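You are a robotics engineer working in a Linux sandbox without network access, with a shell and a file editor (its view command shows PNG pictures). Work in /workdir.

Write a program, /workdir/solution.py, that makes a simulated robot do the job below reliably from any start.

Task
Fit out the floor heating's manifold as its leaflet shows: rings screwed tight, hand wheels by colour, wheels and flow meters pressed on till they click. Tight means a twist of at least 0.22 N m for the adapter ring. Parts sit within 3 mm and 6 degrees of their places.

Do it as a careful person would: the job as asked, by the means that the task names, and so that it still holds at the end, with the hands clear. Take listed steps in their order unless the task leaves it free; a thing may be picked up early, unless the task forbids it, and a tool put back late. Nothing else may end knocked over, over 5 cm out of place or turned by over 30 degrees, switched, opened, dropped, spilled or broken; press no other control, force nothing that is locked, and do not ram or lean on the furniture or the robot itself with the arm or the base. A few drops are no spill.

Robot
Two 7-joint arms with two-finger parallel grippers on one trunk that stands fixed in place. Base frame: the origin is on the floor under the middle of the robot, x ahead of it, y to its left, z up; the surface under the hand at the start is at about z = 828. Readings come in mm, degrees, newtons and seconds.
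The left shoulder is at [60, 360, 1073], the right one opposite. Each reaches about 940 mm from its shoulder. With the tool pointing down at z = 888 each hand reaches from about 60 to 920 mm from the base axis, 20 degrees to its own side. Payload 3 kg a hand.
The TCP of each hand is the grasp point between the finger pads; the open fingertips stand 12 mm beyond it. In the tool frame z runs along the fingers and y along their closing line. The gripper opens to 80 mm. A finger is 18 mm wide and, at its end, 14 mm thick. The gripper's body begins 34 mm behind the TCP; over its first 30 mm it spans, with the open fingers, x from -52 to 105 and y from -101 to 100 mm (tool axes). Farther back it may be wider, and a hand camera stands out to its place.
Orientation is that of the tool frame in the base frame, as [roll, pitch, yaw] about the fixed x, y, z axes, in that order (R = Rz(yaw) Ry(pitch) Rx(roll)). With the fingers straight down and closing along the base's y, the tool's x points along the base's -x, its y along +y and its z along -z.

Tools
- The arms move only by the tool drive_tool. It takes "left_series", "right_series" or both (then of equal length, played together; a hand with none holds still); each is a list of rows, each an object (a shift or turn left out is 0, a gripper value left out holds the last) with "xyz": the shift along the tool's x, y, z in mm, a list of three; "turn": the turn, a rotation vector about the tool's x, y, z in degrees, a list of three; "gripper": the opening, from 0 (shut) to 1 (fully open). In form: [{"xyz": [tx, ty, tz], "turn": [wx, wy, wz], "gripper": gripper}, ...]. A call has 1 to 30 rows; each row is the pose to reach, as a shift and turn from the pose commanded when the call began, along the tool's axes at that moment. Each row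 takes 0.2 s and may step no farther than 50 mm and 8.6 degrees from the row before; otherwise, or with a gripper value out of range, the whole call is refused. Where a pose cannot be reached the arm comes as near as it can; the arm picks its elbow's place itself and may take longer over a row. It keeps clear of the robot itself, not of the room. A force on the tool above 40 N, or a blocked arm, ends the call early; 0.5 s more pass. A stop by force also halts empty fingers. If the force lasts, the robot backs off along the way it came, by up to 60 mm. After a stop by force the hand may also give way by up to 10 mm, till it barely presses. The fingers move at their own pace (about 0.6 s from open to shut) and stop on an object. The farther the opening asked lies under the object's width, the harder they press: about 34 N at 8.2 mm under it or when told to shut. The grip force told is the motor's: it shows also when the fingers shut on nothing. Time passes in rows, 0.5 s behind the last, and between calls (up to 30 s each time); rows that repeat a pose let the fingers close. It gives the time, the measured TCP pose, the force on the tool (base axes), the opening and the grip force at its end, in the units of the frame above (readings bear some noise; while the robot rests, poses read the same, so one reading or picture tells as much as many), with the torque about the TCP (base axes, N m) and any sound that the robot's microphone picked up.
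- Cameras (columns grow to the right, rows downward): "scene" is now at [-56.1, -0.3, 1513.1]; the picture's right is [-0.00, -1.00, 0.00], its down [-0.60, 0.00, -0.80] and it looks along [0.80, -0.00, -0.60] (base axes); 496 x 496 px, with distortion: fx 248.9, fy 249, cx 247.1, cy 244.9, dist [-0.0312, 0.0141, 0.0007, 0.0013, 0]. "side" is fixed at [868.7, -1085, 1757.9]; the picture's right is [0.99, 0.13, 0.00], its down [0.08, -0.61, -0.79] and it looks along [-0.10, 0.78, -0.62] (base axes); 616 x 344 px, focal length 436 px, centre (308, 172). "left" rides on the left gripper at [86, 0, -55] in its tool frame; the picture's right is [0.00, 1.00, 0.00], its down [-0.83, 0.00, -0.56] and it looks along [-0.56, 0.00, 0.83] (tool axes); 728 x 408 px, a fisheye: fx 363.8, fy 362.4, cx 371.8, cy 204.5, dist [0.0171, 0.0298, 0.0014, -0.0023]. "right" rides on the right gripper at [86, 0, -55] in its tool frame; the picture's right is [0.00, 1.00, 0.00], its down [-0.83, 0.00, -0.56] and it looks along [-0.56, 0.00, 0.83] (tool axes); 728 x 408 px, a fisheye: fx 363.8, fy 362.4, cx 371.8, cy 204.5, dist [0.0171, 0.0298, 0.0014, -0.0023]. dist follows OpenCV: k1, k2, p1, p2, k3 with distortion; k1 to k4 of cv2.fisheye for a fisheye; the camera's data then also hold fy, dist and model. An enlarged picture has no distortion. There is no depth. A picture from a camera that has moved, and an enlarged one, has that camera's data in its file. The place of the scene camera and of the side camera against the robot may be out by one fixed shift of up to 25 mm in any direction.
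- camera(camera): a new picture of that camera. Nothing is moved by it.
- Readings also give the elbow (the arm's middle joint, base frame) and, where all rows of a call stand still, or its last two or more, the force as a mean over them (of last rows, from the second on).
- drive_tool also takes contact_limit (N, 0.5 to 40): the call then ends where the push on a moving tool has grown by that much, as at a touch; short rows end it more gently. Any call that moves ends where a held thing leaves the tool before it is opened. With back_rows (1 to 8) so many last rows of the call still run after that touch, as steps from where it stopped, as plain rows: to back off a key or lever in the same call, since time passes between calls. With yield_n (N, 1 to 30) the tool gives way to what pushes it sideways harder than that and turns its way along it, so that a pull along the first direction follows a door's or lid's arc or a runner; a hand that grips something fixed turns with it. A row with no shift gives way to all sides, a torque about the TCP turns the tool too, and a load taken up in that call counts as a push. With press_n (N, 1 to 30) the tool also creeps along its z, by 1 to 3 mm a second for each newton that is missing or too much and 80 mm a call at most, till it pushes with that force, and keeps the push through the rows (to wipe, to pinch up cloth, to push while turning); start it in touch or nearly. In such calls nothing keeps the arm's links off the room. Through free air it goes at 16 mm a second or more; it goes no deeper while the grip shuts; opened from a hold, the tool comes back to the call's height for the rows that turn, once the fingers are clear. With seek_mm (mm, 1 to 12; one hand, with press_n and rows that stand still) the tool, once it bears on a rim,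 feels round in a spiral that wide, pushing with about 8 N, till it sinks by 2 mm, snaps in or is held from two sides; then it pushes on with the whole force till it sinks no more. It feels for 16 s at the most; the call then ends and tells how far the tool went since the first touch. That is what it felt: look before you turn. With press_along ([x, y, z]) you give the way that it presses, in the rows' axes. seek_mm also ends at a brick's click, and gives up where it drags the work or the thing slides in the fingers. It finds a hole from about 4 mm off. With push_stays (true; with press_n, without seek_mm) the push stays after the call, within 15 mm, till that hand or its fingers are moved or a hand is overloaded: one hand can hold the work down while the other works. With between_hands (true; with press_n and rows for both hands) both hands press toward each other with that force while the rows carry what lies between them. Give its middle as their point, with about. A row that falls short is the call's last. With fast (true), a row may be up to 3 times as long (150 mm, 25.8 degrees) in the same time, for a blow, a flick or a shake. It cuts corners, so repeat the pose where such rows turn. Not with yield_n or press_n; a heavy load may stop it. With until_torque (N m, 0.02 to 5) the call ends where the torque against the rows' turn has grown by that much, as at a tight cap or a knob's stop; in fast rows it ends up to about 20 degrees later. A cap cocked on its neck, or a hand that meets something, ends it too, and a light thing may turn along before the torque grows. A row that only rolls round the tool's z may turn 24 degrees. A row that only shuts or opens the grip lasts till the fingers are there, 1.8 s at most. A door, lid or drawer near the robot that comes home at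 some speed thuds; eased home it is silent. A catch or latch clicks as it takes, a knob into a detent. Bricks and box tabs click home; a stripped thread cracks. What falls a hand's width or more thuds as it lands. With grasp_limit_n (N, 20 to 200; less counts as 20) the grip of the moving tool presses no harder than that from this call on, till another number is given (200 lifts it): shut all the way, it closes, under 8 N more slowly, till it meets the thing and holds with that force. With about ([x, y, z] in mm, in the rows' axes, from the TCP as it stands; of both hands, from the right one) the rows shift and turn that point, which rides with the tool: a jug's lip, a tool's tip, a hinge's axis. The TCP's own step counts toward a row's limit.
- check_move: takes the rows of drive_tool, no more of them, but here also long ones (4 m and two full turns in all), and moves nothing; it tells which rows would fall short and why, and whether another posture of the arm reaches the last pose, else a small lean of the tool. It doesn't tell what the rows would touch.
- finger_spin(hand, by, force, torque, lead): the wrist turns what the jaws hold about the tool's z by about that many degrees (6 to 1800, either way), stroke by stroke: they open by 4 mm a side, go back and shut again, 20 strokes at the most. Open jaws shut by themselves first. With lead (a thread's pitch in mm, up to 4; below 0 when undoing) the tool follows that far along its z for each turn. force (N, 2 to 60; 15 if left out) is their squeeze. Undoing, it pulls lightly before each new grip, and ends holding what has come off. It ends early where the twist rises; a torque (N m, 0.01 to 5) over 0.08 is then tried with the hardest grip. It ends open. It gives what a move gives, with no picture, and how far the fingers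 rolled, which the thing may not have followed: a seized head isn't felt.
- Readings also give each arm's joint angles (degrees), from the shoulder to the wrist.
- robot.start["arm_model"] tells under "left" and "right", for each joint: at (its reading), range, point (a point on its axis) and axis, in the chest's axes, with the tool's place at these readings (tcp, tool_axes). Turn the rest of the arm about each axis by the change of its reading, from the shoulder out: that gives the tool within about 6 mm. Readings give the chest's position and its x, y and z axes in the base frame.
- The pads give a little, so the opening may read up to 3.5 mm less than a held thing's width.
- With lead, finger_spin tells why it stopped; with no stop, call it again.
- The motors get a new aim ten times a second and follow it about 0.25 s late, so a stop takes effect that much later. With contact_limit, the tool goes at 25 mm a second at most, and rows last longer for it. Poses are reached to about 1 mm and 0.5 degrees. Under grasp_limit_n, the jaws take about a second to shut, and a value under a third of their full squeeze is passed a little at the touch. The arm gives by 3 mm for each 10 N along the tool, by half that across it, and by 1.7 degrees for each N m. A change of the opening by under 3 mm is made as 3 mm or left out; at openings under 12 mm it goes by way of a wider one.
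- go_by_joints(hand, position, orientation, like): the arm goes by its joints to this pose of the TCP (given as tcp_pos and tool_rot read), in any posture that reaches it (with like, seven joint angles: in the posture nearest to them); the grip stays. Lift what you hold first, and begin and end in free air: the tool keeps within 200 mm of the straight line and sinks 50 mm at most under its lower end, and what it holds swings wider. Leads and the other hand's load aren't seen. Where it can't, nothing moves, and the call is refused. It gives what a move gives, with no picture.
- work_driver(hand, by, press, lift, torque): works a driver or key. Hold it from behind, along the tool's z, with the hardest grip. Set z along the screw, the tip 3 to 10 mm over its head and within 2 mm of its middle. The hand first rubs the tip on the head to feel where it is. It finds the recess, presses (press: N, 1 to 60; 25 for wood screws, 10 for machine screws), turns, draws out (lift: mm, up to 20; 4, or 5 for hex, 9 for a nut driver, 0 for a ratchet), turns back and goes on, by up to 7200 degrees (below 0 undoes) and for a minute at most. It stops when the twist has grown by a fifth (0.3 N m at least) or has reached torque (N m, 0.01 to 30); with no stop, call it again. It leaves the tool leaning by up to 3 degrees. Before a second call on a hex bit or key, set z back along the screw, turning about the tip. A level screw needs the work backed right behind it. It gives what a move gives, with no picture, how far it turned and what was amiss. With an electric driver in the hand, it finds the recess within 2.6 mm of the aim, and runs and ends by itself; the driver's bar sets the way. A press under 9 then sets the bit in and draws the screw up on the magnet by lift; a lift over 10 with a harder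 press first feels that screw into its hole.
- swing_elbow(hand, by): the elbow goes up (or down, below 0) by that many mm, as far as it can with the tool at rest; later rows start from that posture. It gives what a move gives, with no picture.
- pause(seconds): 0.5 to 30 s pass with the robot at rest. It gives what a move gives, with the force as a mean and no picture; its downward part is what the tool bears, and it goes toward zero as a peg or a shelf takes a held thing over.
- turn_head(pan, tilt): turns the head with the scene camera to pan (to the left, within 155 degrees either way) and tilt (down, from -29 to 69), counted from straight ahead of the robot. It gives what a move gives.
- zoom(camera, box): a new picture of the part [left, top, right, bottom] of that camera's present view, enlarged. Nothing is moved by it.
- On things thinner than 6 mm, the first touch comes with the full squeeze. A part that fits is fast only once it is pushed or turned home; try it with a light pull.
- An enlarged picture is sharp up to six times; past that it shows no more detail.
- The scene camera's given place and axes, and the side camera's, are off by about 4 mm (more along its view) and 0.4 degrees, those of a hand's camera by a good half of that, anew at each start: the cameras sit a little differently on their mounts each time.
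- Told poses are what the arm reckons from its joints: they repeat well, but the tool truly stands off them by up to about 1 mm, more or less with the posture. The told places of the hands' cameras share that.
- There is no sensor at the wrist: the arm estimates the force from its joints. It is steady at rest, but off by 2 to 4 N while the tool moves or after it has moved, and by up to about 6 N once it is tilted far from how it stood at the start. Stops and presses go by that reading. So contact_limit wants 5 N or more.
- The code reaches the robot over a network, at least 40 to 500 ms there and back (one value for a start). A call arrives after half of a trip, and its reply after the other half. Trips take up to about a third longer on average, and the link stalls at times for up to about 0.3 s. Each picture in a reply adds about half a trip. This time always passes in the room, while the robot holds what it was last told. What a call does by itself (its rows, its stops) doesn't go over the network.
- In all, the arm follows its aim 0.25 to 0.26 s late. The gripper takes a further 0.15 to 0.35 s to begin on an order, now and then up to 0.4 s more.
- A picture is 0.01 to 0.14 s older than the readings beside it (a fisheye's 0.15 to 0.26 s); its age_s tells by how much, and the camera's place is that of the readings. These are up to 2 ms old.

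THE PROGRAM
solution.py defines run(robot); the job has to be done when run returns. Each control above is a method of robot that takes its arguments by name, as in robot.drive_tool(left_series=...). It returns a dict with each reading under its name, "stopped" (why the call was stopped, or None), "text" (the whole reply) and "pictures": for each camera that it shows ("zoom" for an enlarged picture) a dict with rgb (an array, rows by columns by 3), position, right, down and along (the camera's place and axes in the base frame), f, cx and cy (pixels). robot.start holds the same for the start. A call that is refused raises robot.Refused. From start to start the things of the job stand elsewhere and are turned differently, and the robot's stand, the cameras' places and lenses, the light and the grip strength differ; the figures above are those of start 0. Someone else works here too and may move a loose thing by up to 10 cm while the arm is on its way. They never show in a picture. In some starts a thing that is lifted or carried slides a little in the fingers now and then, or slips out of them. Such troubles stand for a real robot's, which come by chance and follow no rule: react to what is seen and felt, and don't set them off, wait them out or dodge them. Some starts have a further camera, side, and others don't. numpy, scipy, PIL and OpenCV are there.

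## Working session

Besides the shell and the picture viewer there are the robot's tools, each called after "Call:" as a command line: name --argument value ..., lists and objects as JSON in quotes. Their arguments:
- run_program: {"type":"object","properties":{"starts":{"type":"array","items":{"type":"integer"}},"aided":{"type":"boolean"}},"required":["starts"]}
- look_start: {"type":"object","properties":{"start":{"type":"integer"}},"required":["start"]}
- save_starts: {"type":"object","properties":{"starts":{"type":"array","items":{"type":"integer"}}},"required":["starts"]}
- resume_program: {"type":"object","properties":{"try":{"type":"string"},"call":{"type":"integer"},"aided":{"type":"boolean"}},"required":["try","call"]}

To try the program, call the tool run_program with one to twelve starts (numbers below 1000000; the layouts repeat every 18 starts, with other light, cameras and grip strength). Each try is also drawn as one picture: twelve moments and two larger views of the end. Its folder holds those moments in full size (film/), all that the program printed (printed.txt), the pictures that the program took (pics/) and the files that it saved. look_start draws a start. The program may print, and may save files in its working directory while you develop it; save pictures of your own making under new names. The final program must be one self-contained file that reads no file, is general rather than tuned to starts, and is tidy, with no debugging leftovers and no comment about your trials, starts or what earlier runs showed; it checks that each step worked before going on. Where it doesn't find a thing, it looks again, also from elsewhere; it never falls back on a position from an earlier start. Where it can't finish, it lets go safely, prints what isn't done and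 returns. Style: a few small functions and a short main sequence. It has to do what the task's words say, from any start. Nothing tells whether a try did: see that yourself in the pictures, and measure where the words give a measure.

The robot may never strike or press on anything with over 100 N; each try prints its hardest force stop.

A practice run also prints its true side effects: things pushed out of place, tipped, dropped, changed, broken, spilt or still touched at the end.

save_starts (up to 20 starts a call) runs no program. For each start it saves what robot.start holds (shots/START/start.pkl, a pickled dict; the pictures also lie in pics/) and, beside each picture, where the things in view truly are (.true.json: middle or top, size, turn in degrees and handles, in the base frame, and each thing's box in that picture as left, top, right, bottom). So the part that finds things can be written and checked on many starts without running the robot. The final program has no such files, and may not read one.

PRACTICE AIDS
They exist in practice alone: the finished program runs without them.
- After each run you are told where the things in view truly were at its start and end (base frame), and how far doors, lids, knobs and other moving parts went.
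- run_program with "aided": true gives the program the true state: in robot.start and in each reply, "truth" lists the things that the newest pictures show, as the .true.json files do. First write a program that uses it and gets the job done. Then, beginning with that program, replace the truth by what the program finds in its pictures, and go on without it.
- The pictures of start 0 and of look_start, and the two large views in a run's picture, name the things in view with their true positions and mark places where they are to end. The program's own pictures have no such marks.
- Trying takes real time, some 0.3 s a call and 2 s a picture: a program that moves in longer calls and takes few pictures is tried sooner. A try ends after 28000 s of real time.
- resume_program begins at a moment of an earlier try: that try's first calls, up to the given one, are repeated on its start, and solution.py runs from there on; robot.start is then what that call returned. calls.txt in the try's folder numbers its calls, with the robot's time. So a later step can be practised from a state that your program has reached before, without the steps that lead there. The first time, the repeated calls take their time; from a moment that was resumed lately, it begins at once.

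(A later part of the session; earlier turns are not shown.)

```bash
cd /workdir && cat src/6_job.py
```

```text
# --------------------------------------------------------------------------------- the room

class Bench:
    """What is known of the things on the counter, and how the hands get about among them."""
    CLOSE, NEAR, FAR = 115.0, 135.0, 225.0  # from where a part, the manifold, a tray are looked at
    PROPPED = (62, 46, 31, 112)  # tilts of a part that leans on something

    def __init__(self, robot):
        self.left, self.right = self.arms = Arm(robot, "left"), Arm(robot, "right")
        self.fixtures, self.manifold, self.trays = [], None, {}
        self.loose = {arm: [] for arm in self.arms}
        self.supplies = {self.left: (INSERT, RING), self.right: (*WHEELS.values(), METER)}
        self.colours = ()
        self.chance = np.random.default_rng(0)  # so that a second search looks from elsewhere

    def blocks(self):
        blocks = self.fixtures + (manifold_blocks(self.manifold) if self.manifold else [])
        blocks += sum(map(tray_blocks, self.trays.values()), [])
        return np.array(blocks + sum(map(part_blocks, sum(self.loose.values(), [])), []))

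    def keeper(self, shape):
        """The arm on whose side the tray with the parts of a shape is."""
        return self.left if shape in self.supplies[self.left] else self.right

    def other(self, arm):
        return self.right if arm is self.left else self.left

    def floor_at(self, point):
        return COUNTER + Tray.FLOOR * any(tray.holds(point) for tray in self.trays.values())

    def choose(self, arm, options, purpose):
        option = cheapest(arm, options, self.blocks())
        if option is None:
            raise Trouble(f"the {arm.side} hand finds no room to {purpose}")
        arm.aim = option.pose
        return option

    def move(self, arm, goal, width=None):
        arm.bend_elbow()
        arm.follow(free_way(arm, goal, self.blocks()), width)

    def park(self, arm):
        if np.linalg.norm(arm.pose.origin - arm.park.origin) > 10:
            self.move(arm, arm.park)

    def travel(self, arm, goal, width=None):
        self.park(self.other(arm))
        self.move(arm, goal, width)

    def view(self, arm, point, distance, heading=0.0):
        pose = self.choose(arm, viewpoints(point, distance, heading), "look").pose
        self.travel(arm, pose, None if arm.held else Arm.OPEN)
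        return arm.look()

    def search(self, arm, guess):
        """Find the manifold or a tray, looking from other places if need be."""
        for shift in (0 * X, 130 * Y, -130 * Y, -110 * X, 110 * X):
            view = self.view(arm, guess.origin + shift + 20 * UP, self.FAR)
            stand = find_stand(view, guess.shifted(shift), (150, 150))
            if stand.score > 1.1:
                return stand
        raise Trouble(f"the {guess.name} is nowhere to be seen")

    def view_manifold(self, arm, heading=0.0, station=None):
        """Look at the manifold from nearby, and note where it is now."""
        across = 0 if station is None else 0.6 * Manifold.ACROSS[station]
        for again in (0, 1, 2):
            view = self.view(arm, self.manifold.place(0, across, 70), self.NEAR + 20 * again, heading)
            seen = refit_stand(view, self.manifold, 8)
            if seen.score > 1.0:
                self.manifold = refit_stand(view, seen, 2)
                return view
            self.manifold = self.search(arm, self.manifold)
        raise Trouble("the manifold cannot be made out")

    def view_tray(self, arm):
        for _ in range(3):
            view = self.view(arm, self.trays[arm].origin, self.FAR)
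            seen = refit_stand(view, self.trays[arm], 9)
            if seen.score > 1.1:
                self.trays[arm] = seen
                return view
            self.trays[arm] = self.search(arm, self.trays[arm])
        raise Trouble(f"the {self.trays[arm].name} cannot be made out")

    def calibrate(self, arm):
        """Learn how the hand's camera sits on its mount."""
        fixes = []
        for heading in (0, 20, -20, 40, -40):
            view = self.view(arm, self.manifold.place(0, 0, 70), self.NEAR, heading)
            fix, score = camera_fix(view.picture, arm.pose, arm.width)
            if score > 1.4:
                fixes.append(fix)
            if len(fixes) == 3:
                arm.fix = np.median(fixes, 0)
                return
        raise Trouble(f"the {arm.side} camera does not show the fingers")

    def get_bearings(self):
        self.fixtures = [block(0 * X, X, (3000, 3000), COUNTER, margin=2)]
        for arm in self.arms:
            arm.go(arm.park)
        self.manifold = self.search(self.left, Manifold(np.array([720, 0, COUNTER]), np.eye(3)))
        self.fixtures += blocks_behind(self.manifold)
        for arm, name, y in ((self.right, "white tray", -325), (self.left, "green tray", 320)):
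            self.calibrate(arm)
            self.colours = collar_colours(self.view_manifold(arm), self.manifold)
            guess = Tray(self.manifold.origin + [-20, y, 0], np.eye(3), name=name)
            self.trays[arm] = self.search(arm, guess)
            self.fixtures += blocks_behind(self.trays[arm])
        self.fixtures += leaflet_blocks(find_leaflet(self.view_tray(self.left), self.trays[self.left]))

    def missing(self, shape):
        wanted = 1 if shape in WHEELS.values() else 4
        return wanted - sum(fitted is shape for fitted, _ in self.manifold.fitted)

    def sightings(self, arm, view, shape, centre, reach, most, odd_tilts=()):
        """What may be loose parts in a picture, leaving out the manifold and other things."""
        def bare(point):
            if self.floor_at(point) == COUNTER:
                ray = view.eye - point
                point = point + ray * (COUNTER + shape.radius / 2 - point[2]) / ray[2]
            return gaps(np.linspace([*point, 2], [*view.eye, 2], 60), solids).min() > 0

        solids = np.array(self.fixtures + manifold_blocks(self.manifold))
        points = glimpses(view, shape, centre * FLAT + self.floor_at(centre) * UP, reach)
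        return [recognise(view, shape, point, self.floor_at, self.trays[arm].cups(), shape.tilts + odd_tilts)
                for point in list(filter(bare, points))[:most]]

    def note_parts(self, arm, parts, leniency, most):
        """Add the likelier of the parts to those that are known, up to so many of each shape."""
        for part in sorted(parts, key=lambda part: part.shape.doubt - part.score):
            if (part.score > leniency * part.shape.doubt
                    and len(self.known(arm, part.shape)) < most(part.shape)
                    and all(np.linalg.norm(other.middle - part.middle) > 13
                            for other in self.loose[arm])):
                self.loose[arm].append(part)

    def known(self, arm, shape):
        return [part for part in self.loose[arm] if part.shape is shape]

    def inspect(self, arm, shape):
        """Look from nearby at those parts that lie or are not plain to see."""
        parts = self.known(arm, shape)
        for part in parts:
            if part.tilt > 30 or part.score < shape.doubt + 0.35:
                view = self.view(arm, part.middle, self.CLOSE)
                self.loose[arm].remove(part)
                seen = self.sightings(arm, view, shape, part.middle, (20, 20), 2, self.PROPPED)
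                self.note_parts(arm, seen, 1, lambda _: len(parts))

    def survey(self, arm, shape):
        """The loose parts of a shape: in their tray, or else anywhere about it."""
        view, centre = self.view_tray(arm), self.trays[arm].origin
        self.loose[arm], inward = [], -np.sign(arm.chain.shoulder[1]) * Y
        seen = [part for kind in filter(self.missing, self.supplies[arm]) for part in
                self.sightings(arm, view, kind, centre, (112, 140), self.missing(kind) + 2)]
        self.note_parts(arm, seen, 0.72, self.missing)
        self.inspect(arm, shape)
        for shift in (-50 * X, 170 * inward, -130 * inward, 80 * X, 330 * inward - 50 * X):
            if not self.known(arm, shape):
                point = centre + shift + self.chance.uniform(-40, 40, 3) * FLAT
                with suppress(Trouble):
                    view = self.view(arm, point, self.FAR - 30, self.chance.uniform(-30, 30))
                    seen = self.sightings(arm, view, shape, point, (130, 170), 4)
                    self.note_parts(arm, seen, 0.6, lambda _: 3)
                    self.inspect(arm, shape)
        return self.known(arm, shape)


# --------------------------------------------------------------------------------- the work

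class Fitter(Bench):
    """Takes the parts from their trays and puts them on the manifold."""
    TOPPLING = 100.0  # let go at this tilt, a part that stood on its head settles on its side

    def grasps_for(self, arm, parts, station):
        """Grasps with which a part can also be brought to its seat, the cost of that included."""
        blocks, seatings, grasps = self.blocks(), {}, []
        for grasp in sum(map(slanted_grasps, parts), []):
            key = tuple(np.round([*grasp.held.axis * 20, *grasp.held.foot / 4]))
            if key not in seatings:
                seat = self.manifold.seat(grasp.held.shape, station)
                seatings[key] = cheapest(arm, placements(grasp, seat), blocks)
            if seatings[key]:
                grasps.append(replace(grasp, cost=grasp.cost + seatings[key].cost))
        return grasps

    def fetch(self, arm, shape, station):
        """Pick up a part for a station; one that is awkward to take is first laid down anew."""
        keeper = self.keeper(shape)
        for bother in (10, 20, 35, TOO_DEAR):
            parts = self.survey(keeper, shape)
            if not parts:
                raise Trouble(f"no {shape.name} is to be found")
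            grasp = cheapest(arm, self.grasps_for(arm, parts, station), self.blocks())
            helps = (help_ for part in parts if part.tilt > 30 or arm is not keeper
                     for help_ in (pinches(part) if part.tilt > 30 else slanted_grasps(part)))
            limit = grasp.cost - bother if grasp else TOO_DEAR
            help_ = limit > 0 and cheapest(keeper, helps, self.blocks(), limit)
            if help_:
                self.pick(keeper, help_, narrowest=8)
                self.lay_down(keeper, arm)
            elif grasp:
                return self.pick(arm, grasp, narrowest=grasp.span - 3.7)
            else:
                break
        raise Trouble(f"no {shape.name} can be taken hold of")

    def pick(self, arm, grasp, narrowest):
        """Look at the part once more from above, grip it and lift it."""
        planned, arm.aim = grasp.held.carried_by(grasp.pose), grasp.pose
        loose, tray = (things[self.keeper(planned.shape)] for things in (self.loose, self.trays))
        part = min(loose, key=lambda part: np.linalg.norm(part.middle - planned.middle))
        screens = [other for other in loose if other is not part] + tray.cups()
        self.travel(arm, grasp.pose.shifted(HOVER * UP), Arm.OPEN)
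        seen = refit_part(arm.look(), part, 4, screens)
        if seen.score < 0.8 * part.shape.doubt or np.linalg.norm(seen.foot - part.foot) > 5:
            raise Trouble(f"the {part.shape.name} is no longer where it was")
        matrix = turn(UP, bearing(seen.axis) - bearing(part.axis))
        pose = grasp.pose.moved(matrix, seen.foot - matrix @ part.foot)
        arm.come_down(pose, 45, grasp.opening)
        arm.set_jaws(0)
        if not narrowest < arm.width < grasp.span + 2.5:
            arm.release(grasp.opening)
            raise Trouble(f"the fingers have not got the {part.shape.name}")
        arm.held, arm.grasp, arm.attempts_left = grasp.held, grasp, 2
        loose.remove(part)
        arm.go(pose.shifted(HOVER * UP))

    def spots(self, arm, shape, tilt):
        """Places in its tray where a part could wait for an arm, the roomiest of each heading."""
        blocks, tray, spots = self.blocks(), self.trays[self.keeper(shape)], []
        blocks = blocks[blocks[:, TOP] > COUNTER + Tray.FLOOR + 2]
        for turned in (0, 30, -30, 90, -90, 180) if tilt else (0,):
            parts = []
            for x, y in grid((-50, 50, 5), (-90, 90, 7)):
                point = tray.place(x, y, Tray.FLOOR)
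                axis = turn(UP, bearing(arm.chain.shoulder - point) + turned) @ turn(Y, tilt) @ UP
                foot = point - shape.height / 2 * axis * FLAT + shape.sag(tilt) * UP
                parts.append(Part(shape, foot, axis))
            parts.sort(key=lambda part: -gaps(part_balls(part), blocks).min())
            spots += parts[:8 if tilt else 20]
        return spots

    def lay_down(self, arm, taker):
        """Put the held part into its tray where it is easy for the taker to pick up."""
        arm.check_load(self.view(arm, self.trays[arm].origin, self.NEAR + 30))
        blocks, options = self.blocks(), []
        for tilt in np.minimum(arm.held.shape.tilts, self.TOPPLING):
            if abs(tilt_of(-arm.held.axis) - tilt) < STEEPEST:
                for spot in self.spots(taker, arm.held.shape, tilt):
                    later = cheapest(taker, slanted_grasps(spot), blocks, TOO_DEAR / 2)
                    dear = later.cost if later else TOO_DEAR / 2
                    options += [replace(way, cost=dear) for way in placements(arm.load, spot)]
        pose = self.choose(arm, options, f"lay the {arm.held.shape.name} down").pose
        self.travel(arm, pose.shifted(HOVER * UP))
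        arm.go(pose.shifted(15 * UP))
        arm.feel_to(pose.shifted(-2 * UP), 5)
        arm.let_go()

    def seating(self, arm, station):
        """The pose of the hand at which the held part rests on its seat."""
        seat = self.manifold.seat(arm.held.shape, station)
        rest = replace(seat, foot=seat.at(seat.shape.proud))
        return self.choose(arm, placements(arm.load, rest), f"fit the {seat.shape.name}").pose

    def check_aim(self, arm, station):
        """A last look that the part is in line with its seat; tell how far it has slid down."""
        view, shape, before = arm.look(), arm.held.shape, arm.held
        arm.check_load(view)
        slide = before.foot - arm.held.foot
        if np.linalg.norm(np.cross(slide, before.axis)) > 2.2:
            raise Trouble(f"the {shape.name} has shifted in the fingers")
        screens = [arm.held.carried_by(arm.pose), *self.manifold.parts()[8:]]
        spigot = self.manifold.seat(SPIGOT, station)
        in_sight = len(marks_of([spigot], view.eye, screens).edges) > 30
        if shape is INSERT and in_sight and refit_part(view, spigot, 2.5, screens).score < 1:
            raise Trouble(f"there is no spigot under the {shape.name}")
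        return slide @ before.axis

    def put_in(self, arm, station):
        """Look at the manifold and the held part, and lower the part into its seat."""
        shape, heading = arm.held.shape, np.clip(self.seating(arm, station).heading, -45, 45)
        arm.check_load(self.view_manifold(arm, heading, station))
        pose, arm.clicked = self.seating(arm, station), False
        self.travel(arm, pose.shifted(HOVER * UP))
        arm.come_down(pose.shifted((shape.depth + 7) * UP), HOVER - shape.depth - 7)
        arm.feel_in(pose.shifted(self.check_aim(arm, station) * UP), shape.depth / 2)

    def confirm(self, arm, shape, station):
        """See, from one side or another, that the part last fitted is on its seat."""
        for heading in (0, 30, -30):
            view = self.view_manifold(arm, heading, station)
            *others, seat = self.manifold.parts()
            seat = replace(seat, foot=seat.at(0 if shape.clicks else shape.proud))
            if fit_part(view, seat, [1.5 * X, 1.5 * Y], screens=others).score > 0.75:
                return
        self.manifold.fitted = self.manifold.fitted[:-1]
        raise Trouble(f"the {shape.name} is not seen in its place")

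    def fitter_for(self, shape, station):
        """The arm that is to fit a part: its keeper, unless the other reaches the seat far better."""
        arm, grasps = self.keeper(shape), slanted_grasps(self.manifold.seat(shape, station))
        own = cheapest(arm, grasps, self.blocks())
        better = cheapest(self.other(arm), grasps, self.blocks(), own.cost - 12 if own else TOO_DEAR)
        return self.other(arm) if better else arm

    def fit(self, shape, station):
        arm = self.fitter_for(shape, station)
        if (shape, station) not in self.manifold.fitted:
            for hand in self.arms:
                if hand.held and (hand is not arm or not hand.attempts_left):
                    self.lay_down(hand, arm)
            if not arm.held:
                self.fetch(arm, shape, station)
            arm.attempts_left -= 1
            self.put_in(arm, station)
            if shape.clicks:
                arm.press_home()
            self.manifold.fitted += ((shape, station),)
            arm.let_go()
        self.confirm(arm, shape, station)

    def best_arm(self, options, purpose):
        """The arm that has the cheapest of its options, the nearer one being preferred."""
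        def cost(arm):
            option = cheapest(arm, options(arm), self.blocks())
            if option is None:
                return np.inf
            return option.cost + np.linalg.norm(option.pose.origin - arm.chain.shoulder) / 20

        arm = min(self.arms, key=cost)
        self.choose(arm, options(arm), purpose)
        return arm

    def screw_tight(self, station):
        """Run a ring down in strokes, with a grip that slips at well over the twist wanted."""
        def grips(arm):
            return ring_grips(arm, self.manifold.seat(RING, station), self.blocks())

        arm = self.best_arm(grips, "screw the ring")
        self.view_manifold(arm, 0, station)
        grip, tight = self.choose(arm, grips(arm), "screw the ring"), False
        self.travel(arm, grip.pose.shifted(HOVER * UP), grip.opening)
        arm.come_down(grip.pose, 25)
        for stroke in range(24):
            arm.regrip(grip.pose.heading + 45, grip.opening, 30)
            if abs(arm.width - grip.span) > 3:
                raise Trouble("the fingers have not got the ring")
            if stroke >= 13 and not tight:
                tight = arm.drive(arm.circling(42, 6), until_torque=0.3)["stopped"]
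                continue
            arm.drive(arm.circling(90, 23, LEAD / 4 * (stroke < 10)), fast=True)
            if tight:
                return arm.let_go(grip.opening)
        raise Trouble("the ring does not come tight")

    def bring_near(self, home):
        """If the back row is hard to reach, draw the manifold a little nearer by its front bar."""
        if all(np.linalg.norm((spigot.foot - arm.chain.shoulder) * FLAT) < 890
               for spigot in self.manifold.parts()[:4] for arm in self.arms):
            return
        arm = self.best_arm(lambda _: hooks(self.manifold), "draw the manifold near")
        for tries_left in reversed(range(8)):
            self.view_manifold(arm)
            back, pull = -self.manifold.axes[:, 0], 42 - np.linalg.norm(self.manifold.origin - home)
            if pull < 5 or not tries_left:
                return
            pose = self.choose(arm, hooks(self.manifold), "draw the manifold near").pose
            self.travel(arm, pose.shifted(HOVER * UP), Arm.OPEN)
            arm.come_down(pose, HOVER)
            arm.feel_to(pose.shifted((pull + 15) * back + 10 * UP), 30)
            arm.shift(-12 * back)
            self.manifold = self.manifold.shifted(max(pose.origin[0] - arm.pose.origin[0], 0) * back)
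            arm.go(arm.pose.shifted(HOVER * UP))

    def persist(self, step, *arguments):
        """Do a step; after a mishap get the hands clear and try it again."""
        for tries_left in reversed(range(9)):
            try:
                return step(*arguments)
            except Trouble:
                for arm in self.arms:
                    with suppress(Trouble):
                        arm.get_clear()
                if not tries_left:
                    raise

    def steps(self):
        """The leaflet's steps in their order: a name, a method and its arguments."""
        def fitting(shape, station):
            return f"{shape.name} at station {station + 1}", self.fit, shape, station

        return [*(fitting(shape, k) for shape in (INSERT, RING) for k in (3, 2, 1, 0)),
                *((f"tightening at station {k + 1}", self.screw_tight, k) for k in range(4)),
                *(fitting(WHEELS[colour], k) for k, colour in enumerate(self.colours)),
                *(fitting(METER, k) for k in range(4))]

    def clear_away(self):
        """Lay down whatever is still held, and take the hands away."""
        for arm in self.arms:
            with suppress(Trouble):
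                if arm.held:
                    self.persist(self.lay_down, arm, arm)
            with suppress(Trouble):
                self.park(arm)


def run(robot):
    job, todo = Fitter(robot), [("the whole job",)]
    try:
        job.persist(job.get_bearings)
        todo = job.steps()
        with suppress(Trouble):
            job.persist(job.bring_near, job.manifold.origin)
        while todo:
            job.persist(*todo[0][1:])
            todo.pop(0)
    except Trouble as trouble:
        print(f"Stopped, because {trouble}. Not done: {', '.join(step[0] for step in todo)}.")
    job.clear_away()
```

```bash
cd /workdir && cat src/4_arm.py src/5_plan.py
```

```text
# --------------------------------------------------------------------------------- the arms

class Chain:
    """An arm's joints, to foresee what it reaches and where its wrist will be."""

    def __init__(self, start, side):
        model = start["arm_model"][side]
        chest = Pose(np.array(start["chest position"]), np.array(start["chest axes"]).T)
        self.rest = np.array(model["at"])
        self.points = np.array([chest.place(*point) for point in model["point"]])
        self.axes = unit(np.array(model["axis"]) @ chest.axes.T)
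        self.tool = Pose(chest.place(*model["tcp"]),
                         Rotation.from_matrix(chest.axes @ np.array(model["tool_axes"]).T).as_matrix())
        self.low, self.high = np.array(model["range"]).T + [[6], [-6]]
        self.low[3] = 39  # the elbow is never stretched out
        self.shoulder = self.points[1]

    def posture(self, joints):
        """The tool's pose, and a point and the direction of each joint's axis."""
        matrix, shift, points, axes = np.eye(3), np.zeros(3), [], []
        for point, axis, angle in zip(self.points, self.axes, joints - self.rest):
            points.append(matrix @ point + shift)
            axes.append(matrix @ axis)
            matrix = matrix @ turn(axis, angle)
            shift = points[-1] - matrix @ point
        return self.tool.moved(matrix, shift), np.array(points), np.array(axes)

    def solve(self, goal, joints):
        """Joint angles near the given ones that put the tool at a pose, or None."""
        def step_for(jacobian, error):
            return jacobian.T @ np.linalg.solve(jacobian @ jacobian.T + 1e-3 * np.eye(6), error)

        for _ in range(25):
            tool, points, axes = self.posture(joints)
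            error = np.r_[(goal.origin - tool.origin) / 300,
                          np.radians(rotation_vector(goal.axes @ tool.axes.T))]
            if np.linalg.norm(error) < 3e-3:
                return joints
            error *= min(1, 0.4 / np.linalg.norm(error))
            jacobian = np.vstack([np.cross(axes, tool.origin - points).T / 300, axes.T])
            step = step_for(jacobian, error)
            jacobian[:, np.where(step < 0, joints <= self.low, joints >= self.high)] = 0
            joints = np.clip(joints + np.degrees(step_for(jacobian, error)), self.low, self.high)
        return None

    def track(self, poses, joints):
        """The joint angles at each of a row of poses, or None if one is out of reach."""
        track = []
        for pose in poses:
            joints = self.solve(pose, joints)
            if joints is None:
                return None
            track.append(joints)
        return track

    def leg(self, start, goal, joints, stride=1):
        """Poses and joint angles from start to goal, rolling whichever way the wrist allows."""
        for long_way in (False, True):
            poses = between(start, goal, 40 * stride, 7.5 * stride, long_way)
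            track = self.track(poses, joints)
            if track:
                return poses, track
        return None

    def wrist(self, joints):
        """Balls (x, y, z, radius) that cover the wrist and the forearm."""
        _, points, axes = self.posture(joints)
        back = unit(points[3] - points[4])
        centres = [points[4], points[4] + 70 * axes[5], points[4] + 70 * axes[5] + 90 * back,
                   points[4] + 200 * back]
        return np.column_stack([centres, [66, 66, 60, 72]])


def between(start, goal, step, angle, long_way=False):
    """Poses along the straight way from start to goal; the hand may roll the long way round."""
    tip = swing(UP, start.axes.T @ goal.axes[:, 2])
    roll = rotation_vector(rotation(-tip) @ start.axes.T @ goal.axes)[2]
    roll -= np.copysign(360, roll) * long_way
    shift = goal.origin - start.origin
    count = 1 + int(max(np.linalg.norm(shift) / step, (np.linalg.norm(tip) + abs(roll)) / angle))
    return [Pose(start.origin + t * shift, start.axes @ rotation(t * tip) @ turn(UP, t * roll))
            for t in np.arange(1, count + 1) / count]


class Arm:
    """One arm with its gripper and camera. What it holds is kept in the tool's frame."""
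    OPEN, HOLD = 80.0, 34.0

    def __init__(self, robot, side):
        self.robot, self.side, self.chain = robot, side, Chain(robot.start, side)
        self.fix, self.held, self.grasp, self.clicked = np.zeros(3), None, None, False
        self.attempts_left = 0  # before the held part is better laid down and taken anew
        self.aim, self.misses = None, []  # the pose last chosen, and those that led to trouble
        self.note(robot.start)
        outward = np.sign(self.chain.shoulder[1])
        self.park = Pose(np.array([430, 420 * outward, 1130.0]), tool_axes(0))
        self.park_joints = self.chain.leg(self.chain.tool, self.park, self.chain.rest)[1][-1]

    def note(self, reply):
        def reading(name):
            return np.array(reply[f"{self.side}_{name}"], float)

        axes = Rotation.from_euler("xyz", reading("tool_rot"), degrees=True).as_matrix()
        self.pose, self.joints = Pose(reading("tcp_pos"), axes), reading("joint angles")
        self.force, self.width = reading("force"), float(reading("width"))
        self.gripping = reading("grip_force") > 8
        self.clicked |= "snap" in reply["text"]
        if self.held and self.width < 5:
            name, self.held = self.held.shape.name, None
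            raise Lost(f"the {name} has slipped out of the fingers")
        return reply

    def call(self, control, **arguments):
        try:
            return self.note(control(**arguments))
        except self.robot.Refused as refusal:
            raise Trouble(f"the robot refused a move: {refusal}") from None

    def drive(self, rows, **options):
        return self.call(self.robot.drive_tool, **{self.side + "_series": rows}, **options)

    def rows(self, poses, width=None):
        grip = {} if width is None else {"gripper": min(width / self.OPEN, 1)}
        return [{"xyz": self.pose.local(pose.origin).tolist(), **grip,
                 "turn": rotation_vector(self.pose.axes.T @ pose.axes).tolist()} for pose in poses]

    def follow(self, poses, width=None):
        """Go through the poses in free air, and come to rest at the last."""
        poses = [*poses, poses[-1]]
        for first in range(0, len(poses), 20):
            piece = poses[first:first + 20]
            stopped = self.drive(self.rows(piece, width))["stopped"]
            if stopped or np.linalg.norm(self.pose.origin - piece[-1].origin) > 10:
                raise Trouble(f"the {self.side} hand did not get there: {stopped}")

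    def go(self, goal, width=None):
        self.follow(between(self.pose, goal, 40, 7.5), width)

    def go_exactly(self, goal, width=None):
        for _ in range(3):
            self.go(goal, width)
            if np.linalg.norm(self.pose.origin - goal.origin) < 0.4:
                break

    def bend_elbow(self):
        """A straight elbow might fold the wrong way, so bend it by its joints."""
        if self.joints[3] < self.chain.low[3] - 5:
            goal = self.pose.shifted(40 * unit((self.chain.shoulder - self.pose.origin) * FLAT) + 20 * UP)
            like = self.chain.solve(goal, np.clip(self.joints, self.chain.low, self.chain.high))
            angles = Rotation.from_matrix(goal.axes).as_euler("xyz", degrees=True)
            if like is not None:
                self.call(self.robot.go_by_joints, hand=self.side, position=goal.origin.tolist(),
                          orientation=angles.tolist(), like=like.tolist())

    def feel_to(self, goal, limit=6):
        """Go slowly; tell whether something was touched on the way."""
        rows = self.rows(between(self.pose, goal, 10, 7.5)[:30])
        return bool(self.drive(rows, contact_limit=limit)["stopped"])

    def come_down(self, goal, height, width=None):
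        """Lower the open fingers to a pose, the last stretch of the way by feel."""
        self.go_exactly(goal.shifted(height * UP), width)
        if self.feel_to(goal):
            raise Trouble(f"something is in the way of the {self.side} fingers")
        self.go_exactly(goal)

    def feel_in(self, goal, leeway):
        """Lower the held part till it bears, feeling for the opening if it meets the rim."""
        def short():
            return self.pose.origin[2] - goal.origin[2] > leeway

        touched = self.feel_to(goal.shifted(-7 * UP))
        for seeking in ({}, {"seek_mm": 4}):
            if touched and short():
                self.drive([{"xyz": [0, 0, 0]}] * 5, press_n=10, **seeking,
                           press_along=(-self.pose.axes[2]).tolist())
        if not touched or short():
            raise Trouble(f"the {self.held.shape.name} does not find its seat")

    def press_home(self):
        """Push the held part down, harder and harder, till it clicks; then ease off."""
        aim = self.pose.origin[2]
        while not self.clicked and self.pose.origin[2] - aim < 32:
            if self.shift(-2.5 * UP)["stopped"]:
                aim = self.pose.origin[2]
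                break
            aim -= 2.5
        self.shift((self.pose.origin[2] - aim) * UP)
        if not self.clicked:
            raise Trouble(f"the {self.held.shape.name} does not click")

    def let_go(self, width=None):
        self.shift(0.5 * UP)
        self.release(width or self.grasp.opening)
        self.go(self.pose.shifted(HOVER * UP))

    def get_clear(self):
        """After a mishap: note where it was, and lift the hand from whatever it is at."""
        if self.aim:
            self.misses.append(self.aim)
        self.aim = None
        if self.gripping and not self.held and self.width > 5:
            self.set_jaws(self.width + 10)
        if self.pose.origin[2] < 985:
            self.go(self.pose.shifted(min(HOVER, 990 - self.pose.origin[2]) * UP))

    def shift(self, shift, **options):
        """Move the aim of the hand, which under a load is not where the hand is."""
        return self.drive(self.rows(between(self.pose, self.pose.shifted(shift), 4, 7.5)), **options)

    def circling(self, degrees, step, sink=0.0):
        """Rows that turn the hand clockwise about the upright through its TCP, and lower it."""
        down, shares = -self.pose.axes[2], np.linspace(0, 1, int(abs(degrees) / step) + 2)[1:]
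        return [{"xyz": (t * sink * down).tolist(), "turn": (t * degrees * down).tolist()}
                for t in (*shares, 1)]

    def regrip(self, heading, width, force):
        """Open the jaws, turn the hand to a heading and shut them again."""
        rows = self.circling(self.pose.heading - heading, 23)
        self.drive([{"gripper": width / self.OPEN}, *rows, {**rows[-1], "gripper": 0}],
                   grasp_limit_n=force, fast=True)

    def set_jaws(self, width, force=HOLD):
        self.drive([{"gripper": min(width / self.OPEN, 1)}] * 2, grasp_limit_n=force)

    def release(self, width):
        self.held = None
        self.set_jaws(width)

    def look(self):
        view = View(self.robot.camera(camera=self.side)["pictures"][self.side], self.fix)
        for sign, outline_ in itertools.product((-1, 1), (PAD, FINGER)):
            view.hide(np.array([self.pose.place(x, sign * (self.width / 2 + y), z)
                                for x in (-9.5, 9.5) for y, z in outline_]))
        return view

    def check_load(self, view):
        """See how the part sits in the fingers."""
        taken = self.grasp.held.carried_by(self.pose)
        self.held = refit_held(view, taken, self.pose.axes[:, 1]).seen_from(self.pose)

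    @property
    def load(self):
        return replace(self.grasp, held=self.held)


# --------------------------------------------------------------------------------- planning

PAD = ((0, -6), (0, 12), (14.5, 12), (14.5, -6))  # outlines: outward from the jaw, along the tool
FINGER = ((0, -6), (14.5, -2), (27, -22), (27, -36), (8, -36))
TOP, MARGIN = 7, 8  # columns of a block
TOO_DEAR = 50.0
STEEPEST = 60.0  # lean of a hand
HOVER = 65.0  # from this high over its goal the hand comes straight down
BEHIND = {  # room that is left to other things: from how far back, how far to the left, how high
    "manifold": [(100, 200, 50), (185, 200, 260)],
    "green tray": [(154, 55, 260), (139, 300, 25), (224, 300, 260)],
    "white tray": [(117, 190, 35), (147, 190, 60), (199, 190, 260)]}


@lru_cache(maxsize=200)
def hand_balls(width):
    """Balls (x, y, z, radius) in the tool's frame that cover the hand and its camera."""
    finger = np.vstack([grid((-9.5, 9.5, 5), (0, 14.5, 4), (12, 12, 1)),
                        grid((-9.5, 9.5, 2), (0, 14.5, 2), (-2, 5, 2)),
                        grid((-9.5, 9.5, 2), (21, 21, 1), (-12, -12, 1)),
                        grid((-9.5, 9.5, 2), (27, 27, 1), (-22, -22, 1))]) + width / 2 * Y
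    points = np.vstack([finger, finger * [1, -1, 1],
                        grid((-20, 20, 4), (-101, 101, 15), (-34, -34, 1)),
                        grid((-32, 32, 2), (-101, 101, 9), (-100, -60, 2)),
                        grid((-52, -52, 1), (-30, 30, 6), (-83, -47, 2))])
    return np.vstack([np.column_stack([points, np.zeros(len(points))]),
                      [[92, 0, -66, 21], [55, 0, -80, 20], [0, 0, -130, 46], [0, 0, -190, 48]]])


def part_balls(part, count=8):
    heights = np.linspace(0, part.shape.height - 1e-3, count)
    return np.array([[*part.at(h), part.shape.radius_at(h)] for h in heights])


def carried(balls, pose):
    return np.column_stack([balls[:, :3] @ pose.axes.T + pose.origin, balls[:, 3]])


def block(centre, along, half, top, radius=0.0, margin=6.0, slope=0.0):
    """An upright box with rounded corners, of which a margin should stay free."""
    return [*centre[:2], *unit(along * FLAT + 1e-9 * X)[:2], *half, radius, top, margin, slope]


def box(stand, xs, ys, height, margin=6.0, slope=0.0):
    return block(stand.place(np.mean(xs), np.mean(ys), 0), stand.axes[:, 0],
                 (np.ptp(xs) / 2, np.ptp(ys) / 2), COUNTER + height, 0.0, margin, slope)


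def part_blocks(part):
    sine, blocks = np.linalg.norm(part.axis[:2]), []
    for low, high, r0, r1, _ in part.shape.bands:
        radius = max(r0, r1)
        top = max(part.at(low)[2], part.at(high)[2]) + radius * sine
        blocks.append(block(part.at((low + high) / 2), part.axis,
                            ((high - low) / 2 * sine, radius * sine), top, radius * (1 - sine)))
    return blocks


def tray_blocks(tray):
    x, y = tray.HALF
    rims = [box(tray, (s * x, s * (x - 4)), (-y, y), tray.RIM, 3) for s in (-1, 1)]
    rims += [box(tray, (-x, x), (s * y, s * (y - 4)), tray.RIM, 3) for s in (-1, 1)]
    return [box(tray, (-x, x), (-y, y), tray.FLOOR, 2), *rims,
            *(blocks for cup in tray.cups() for blocks in part_blocks(cup))]


def blocks_behind(stand):
    return [box(stand, (near, 500), (-195, left), height, 12)
            for near, left, height in BEHIND[stand.name]]


def manifold_blocks(manifold):
    bars = [box(manifold, (x - half, x + half), (-end, end), height + half)
            for x, height in ((manifold.FRONT, 31), (manifold.BACK, 43))
            for half, end in ((17, 148), (12, 163))]
    feet = [box(manifold, (-78, 78), (side * 110, side * 140), 7) for side in (-1, 1)]
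    return [*bars, *feet, box(manifold, (-53, 59), (-140, 140), 8),
            *(blocks for part in manifold.parts() for blocks in part_blocks(part))]


def leaflet_blocks(corner):
    return [box(corner, (0, 152), (0, 400), 255, 16, 1.7), box(corner, (0, 192), (0, 400), 5),
            box(corner, (152, 192), (50, 400), 120, 16)]


def gaps(balls, blocks):
    """How far each ball is from each block."""
    x, y, dx, dy, long, wide, radius, top, _, slope = blocks.T
    x, y = balls[:, :1] - x, balls[:, 1:2] - y
    along, across = x * dx + y * dy, abs(y * dx - x * dy) - wide
    over = (balls[:, 2:3] - top + slope * np.maximum(long - along, 0)) / np.hypot(1, slope)
    return apart(apart(abs(along) - long, across) - radius, over) - balls[:, 3:]


def apart(a, b):
    return np.where((a > 0) & (b > 0), np.hypot(a, b), np.maximum(a, b))


def crowding(balls, blocks):
    """The cost of coming as near to the blocks as the balls do."""
    blocks = blocks[blocks[:, TOP] + 2 * blocks[:, MARGIN] > (balls[:, 2] - balls[:, 3]).min()]
    lack = np.maximum(1 - gaps(balls, blocks).min(0) / blocks[:, MARGIN], 0)
    return float(np.sum(6 * lack ** 2 + 4 * lack ** 4 + 30 * np.maximum(lack - 1, 0)))


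@dataclass(eq=False)
class Option:
    """A pose of the hand, with the width of what it grips and how much wider the jaws open."""
    pose: Pose
    cost: float = 0.0
    span: float = 0.0
    slack: float = 0.0
    held: Part = None

    @property
    def opening(self):
        return self.span + self.slack


def awkwardness(arm, pose):
    """Upright hands are liked best, with the camera towards the robot."""
    outward = unit((pose.origin - arm.chain.shoulder) * FLAT + 400 * X)
    missed = sum(pose.resembles(miss) for miss in arm.misses)
    return (pose.lean / 30) ** 2 + 0.5 * (1 + pose.axes[:, 0] @ outward) + 8 * missed


def strain(arm, pose, blocks):
    """The cost of the arm's posture at a pose."""
    chain = arm.chain
    if np.linalg.norm(pose.place(0, 0, -207) - chain.shoulder) > 810:
        return np.inf
    leg = chain.leg(arm.park, pose, arm.park_joints, stride=4)
    track = leg and chain.track([pose, pose.shifted(HOVER * UP)], leg[1][-1])
    if not track:
        return np.inf
    room = np.minimum(track - chain.low, chain.high - track).min(0)
    return 4 * np.sum(np.maximum(1 - room / 16, 0) ** 2) + crowding(chain.wrist(track[0]), blocks)


def catches(option, blocks):
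    """Whether the jaws, as they shut on a part, would take something else along."""
    if not option.held:
        return False
    swept = grid((-9, 9, 5), (option.span / 2 + 1.2, option.opening / 2, 4), (7, 12, 2), (0, 0, 1))
    return gaps(carried(np.vstack([swept, swept * [1, -1, 1, 1]]), option.pose), blocks).min() < -0.3


def cheapest(arm, options, blocks, limit=TOO_DEAR):
    """The option that suits the arm and the room best, with its whole cost; or None."""
    rated, best = [replace(option, cost=option.cost + awkwardness(arm, option.pose))
                   for option in options if option.cost < limit and option.pose.lean < STEEPEST], None
    for option in sorted(rated, key=lambda option: option.cost):
        if option.cost < limit:
            option.cost += crowding(carried(hand_balls(option.opening), option.pose), blocks)
        if option.cost < limit:
            option.cost += strain(arm, option.pose, blocks) + 20 * catches(option, blocks)
        if option.cost < limit:
            best, limit = option, option.cost
    return best


def slanted_grasps(part):
    """Grasps from the part's upper end, after which it can be set down upright."""
    frame, options = rotation(swing(UP, part.axis)), []
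    for spin, slant in itertools.product(range(0, 360, 12), (0, 12, 24, 36, 45, 51, -24, -45, -51)):
        axes = frame @ tool_axes(bearing(part.axis) + spin, slant)
        if abs(axes[2, 1]) > 0.25 or axes[2, 2] > -0.6:
            continue
        for tips, bite in itertools.product(part.shape.grips, (9, 6.5) if part.tilt > 30 else (0,)):
            span = 2 * part.shape.radius_at(tips + 4)
            lift = unit(UP - part.axis[2] * part.axis) * (part.tilt > 30)
            origin = (part.at(tips + pad_reach(-part.axis @ axes))
                      + lift * (pad_reach(-lift @ axes) - bite))
            pose = Pose(origin, axes)
            cost = 3 * part.shape.grips.index(tips) + (bite == 6.5)
            options += [Option(pose, cost + dear, span, slack, part.seen_from(pose))
                        for slack, dear in ((16, 0), (8, 2))]
    return options


def pad_reach(direction):
    """How far the pads extend from the TCP in a direction of the tool's frame."""
    return 9 * abs(direction[0]) + max(12 * direction[2], -6 * direction[2])


def pinches(part):
    """Grasps from above, however skew, with which a fallen part can be moved and turned.

    One that stands on its head is taken aslant, so that it can be laid on its side.
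    """
    height, side, options = part.shape.height, cross_axes(part.axis, UP)[0], []
    rays = np.array([turn(part.axis, angle) @ side for angle in range(0, 360, 15)])
    skin = np.vstack([ball[:3] + ball[3] * rays for ball in part_balls(part, 40)])
    leans = (-57, -51, 2) if part.tilt > 150 else (-50, 50, 5)
    for yaw, lean, tip in grid((0, 345, 24), leans, (-14, 14, 3)):
        heading = bearing(part.axis) + yaw
        axes = turn(turn(UP, heading) @ X, tip) @ tool_axes(heading, lean)
        lowest = pad_reach(-axes[2]) + 3 * axes[2, 2]
        for h, bite in grid((8, height - 8, round(height / 11)), (4, 9, 3)):
            pose = Pose(part.at(h) - 3 * axes[:, 2] + (lowest - bite) * UP, axes)
            x, y, _ = pose.local(skin).T
            between_pads, amid_pads = y[abs(x) < 9.5], y[abs(x) < 5]
            if len(amid_pads):
                span = np.ptp(between_pads)
                pose = pose.shifted((between_pads.min() + span / 2) * axes[:, 1])
                cost = ((9 - bite) ** 2 / 5 + span - np.ptp(amid_pads) + abs(h - height / 2) / 12
                        + 3 * abs(axes[:, 1] @ part.axis))
                options += [Option(pose, cost + dear, round(span), slack, part.seen_from(pose))
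                            for slack, dear in ((14, 0), (7, 2))]
    return options


def placements(grasp, target):
    """The poses at which what a grasp holds is at the target."""
    aligned = rotation(swing(grasp.held.axis, target.axis))
    turned = [turn(target.axis, spin) @ aligned for spin in range(0, 360, 10)]
    return [replace(grasp, pose=Pose(target.foot - axes @ grasp.held.foot, axes), cost=0, slack=10)
            for axes in turned]


def ring_grips(arm, ring, blocks):
    """Grips on a ring, each with the cost of turning the hand by 45 degrees either way."""
    point, options = ring.at(RING.proud + 14.5), []
    for heading, lean in itertools.product((-20, 0, 20), range(0, 31, 5)):
        middle, *ends = (Option(Pose(point, tool_axes(heading + turned, lean)), lean / 10, 35, 11)
                         for turned in (0, -45, 45))
        ends = [cheapest(arm, [end], blocks) for end in ends]
        if all(ends):
            options.append(replace(middle, cost=max(end.cost for end in ends)))
    return options


def hooks(manifold):
    """Poses with the open fingers behind the manifold's front bar."""
    heading = bearing(manifold.axes[:, 0])
    return [Option(Pose(manifold.place(Manifold.FRONT + 38, 0, z), tool_axes(heading, lean)),
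                   (z - 40) / 4, Arm.OPEN) for z in (40, 44, 48) for lean in (0, 7, 14)]


def viewpoints(point, distance, heading=0.0):
    """Poses from which the camera has a point in the middle of its free view."""
    options = []
    for turned, lean, farther in itertools.product((0, -20, 20, -45, 45), (0, 12, 24), (0, 40, 90)):
        axes, far = tool_axes(heading + turned, lean), distance + farther
        cost = (turned / 15) ** 2 + (lean / 15) ** 2 + farther / 20
        options.append(Option(Pose(point - axes @ [-0.2 * far, 0, far], axes), cost, Arm.OPEN))
    return options


def detours(arm, goal):
    """Ever more roundabout ways to a pose, as lists of stops."""
    def aloft(pose):
        inward = unit((arm.chain.shoulder - pose.origin) * FLAT)
        return pose.shifted(back * inward - right * Y + max(height - pose.origin[2], 0) * UP)

    for height, back, right in ((0, 0, 0), (1020, 0, 0), (1020, 50, 0), (1000, 0, 70), (1060, 120, 0),
                                (1060, 50, 120), (1110, 50, 0), (1110, 200, 80)):
        start, end = aloft(arm.pose), aloft(goal)
        yield [start, end, goal]
        yield [start, Pose(end.origin, start.axes), end, goal]
        yield [start, Pose(start.origin, end.axes), end, goal]
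    home = arm.park
    yield [start, Pose(home.origin, start.axes), home, Pose(home.origin, end.axes), end, goal]


def way_through(arm, stops):
    poses, track = [arm.pose], [arm.joints]
    for stop in stops:
        if not np.allclose(stop.place(50, 50, 0), poses[-1].place(50, 50, 0), atol=0.2):
            leg = arm.chain.leg(poses[-1], stop, track[-1])
            if leg is None:
                return None
            poses, track = poses + leg[0], track + leg[1]
    return poses, track


def free_way(arm, goal, blocks):
    """Poses that lead to the goal and keep off each block, or no nearer to it than its ends."""
    balls = hand_balls(arm.width)
    if arm.held:
        balls = np.vstack([balls, part_balls(arm.held)])
    best, least = None, 0.7
    for way in filter(None, (way_through(arm, stops) for stops in detours(arm, goal))):
        room = np.array([gaps(np.vstack([carried(balls, pose), arm.chain.wrist(joints)]), blocks).min(0)
                         for pose, joints in zip(*way)])
        wanted = np.minimum(room[[0, -1]].min(0), 25)
        lack = np.max((wanted - room.min(0)) / np.maximum(wanted, 5))
        if lack < least:
            best, least = way[0], lack
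        if lack < 0.1:
            break
    if best is None:
        raise Trouble(f"there is no free way for the {arm.side} hand")
    return best
```

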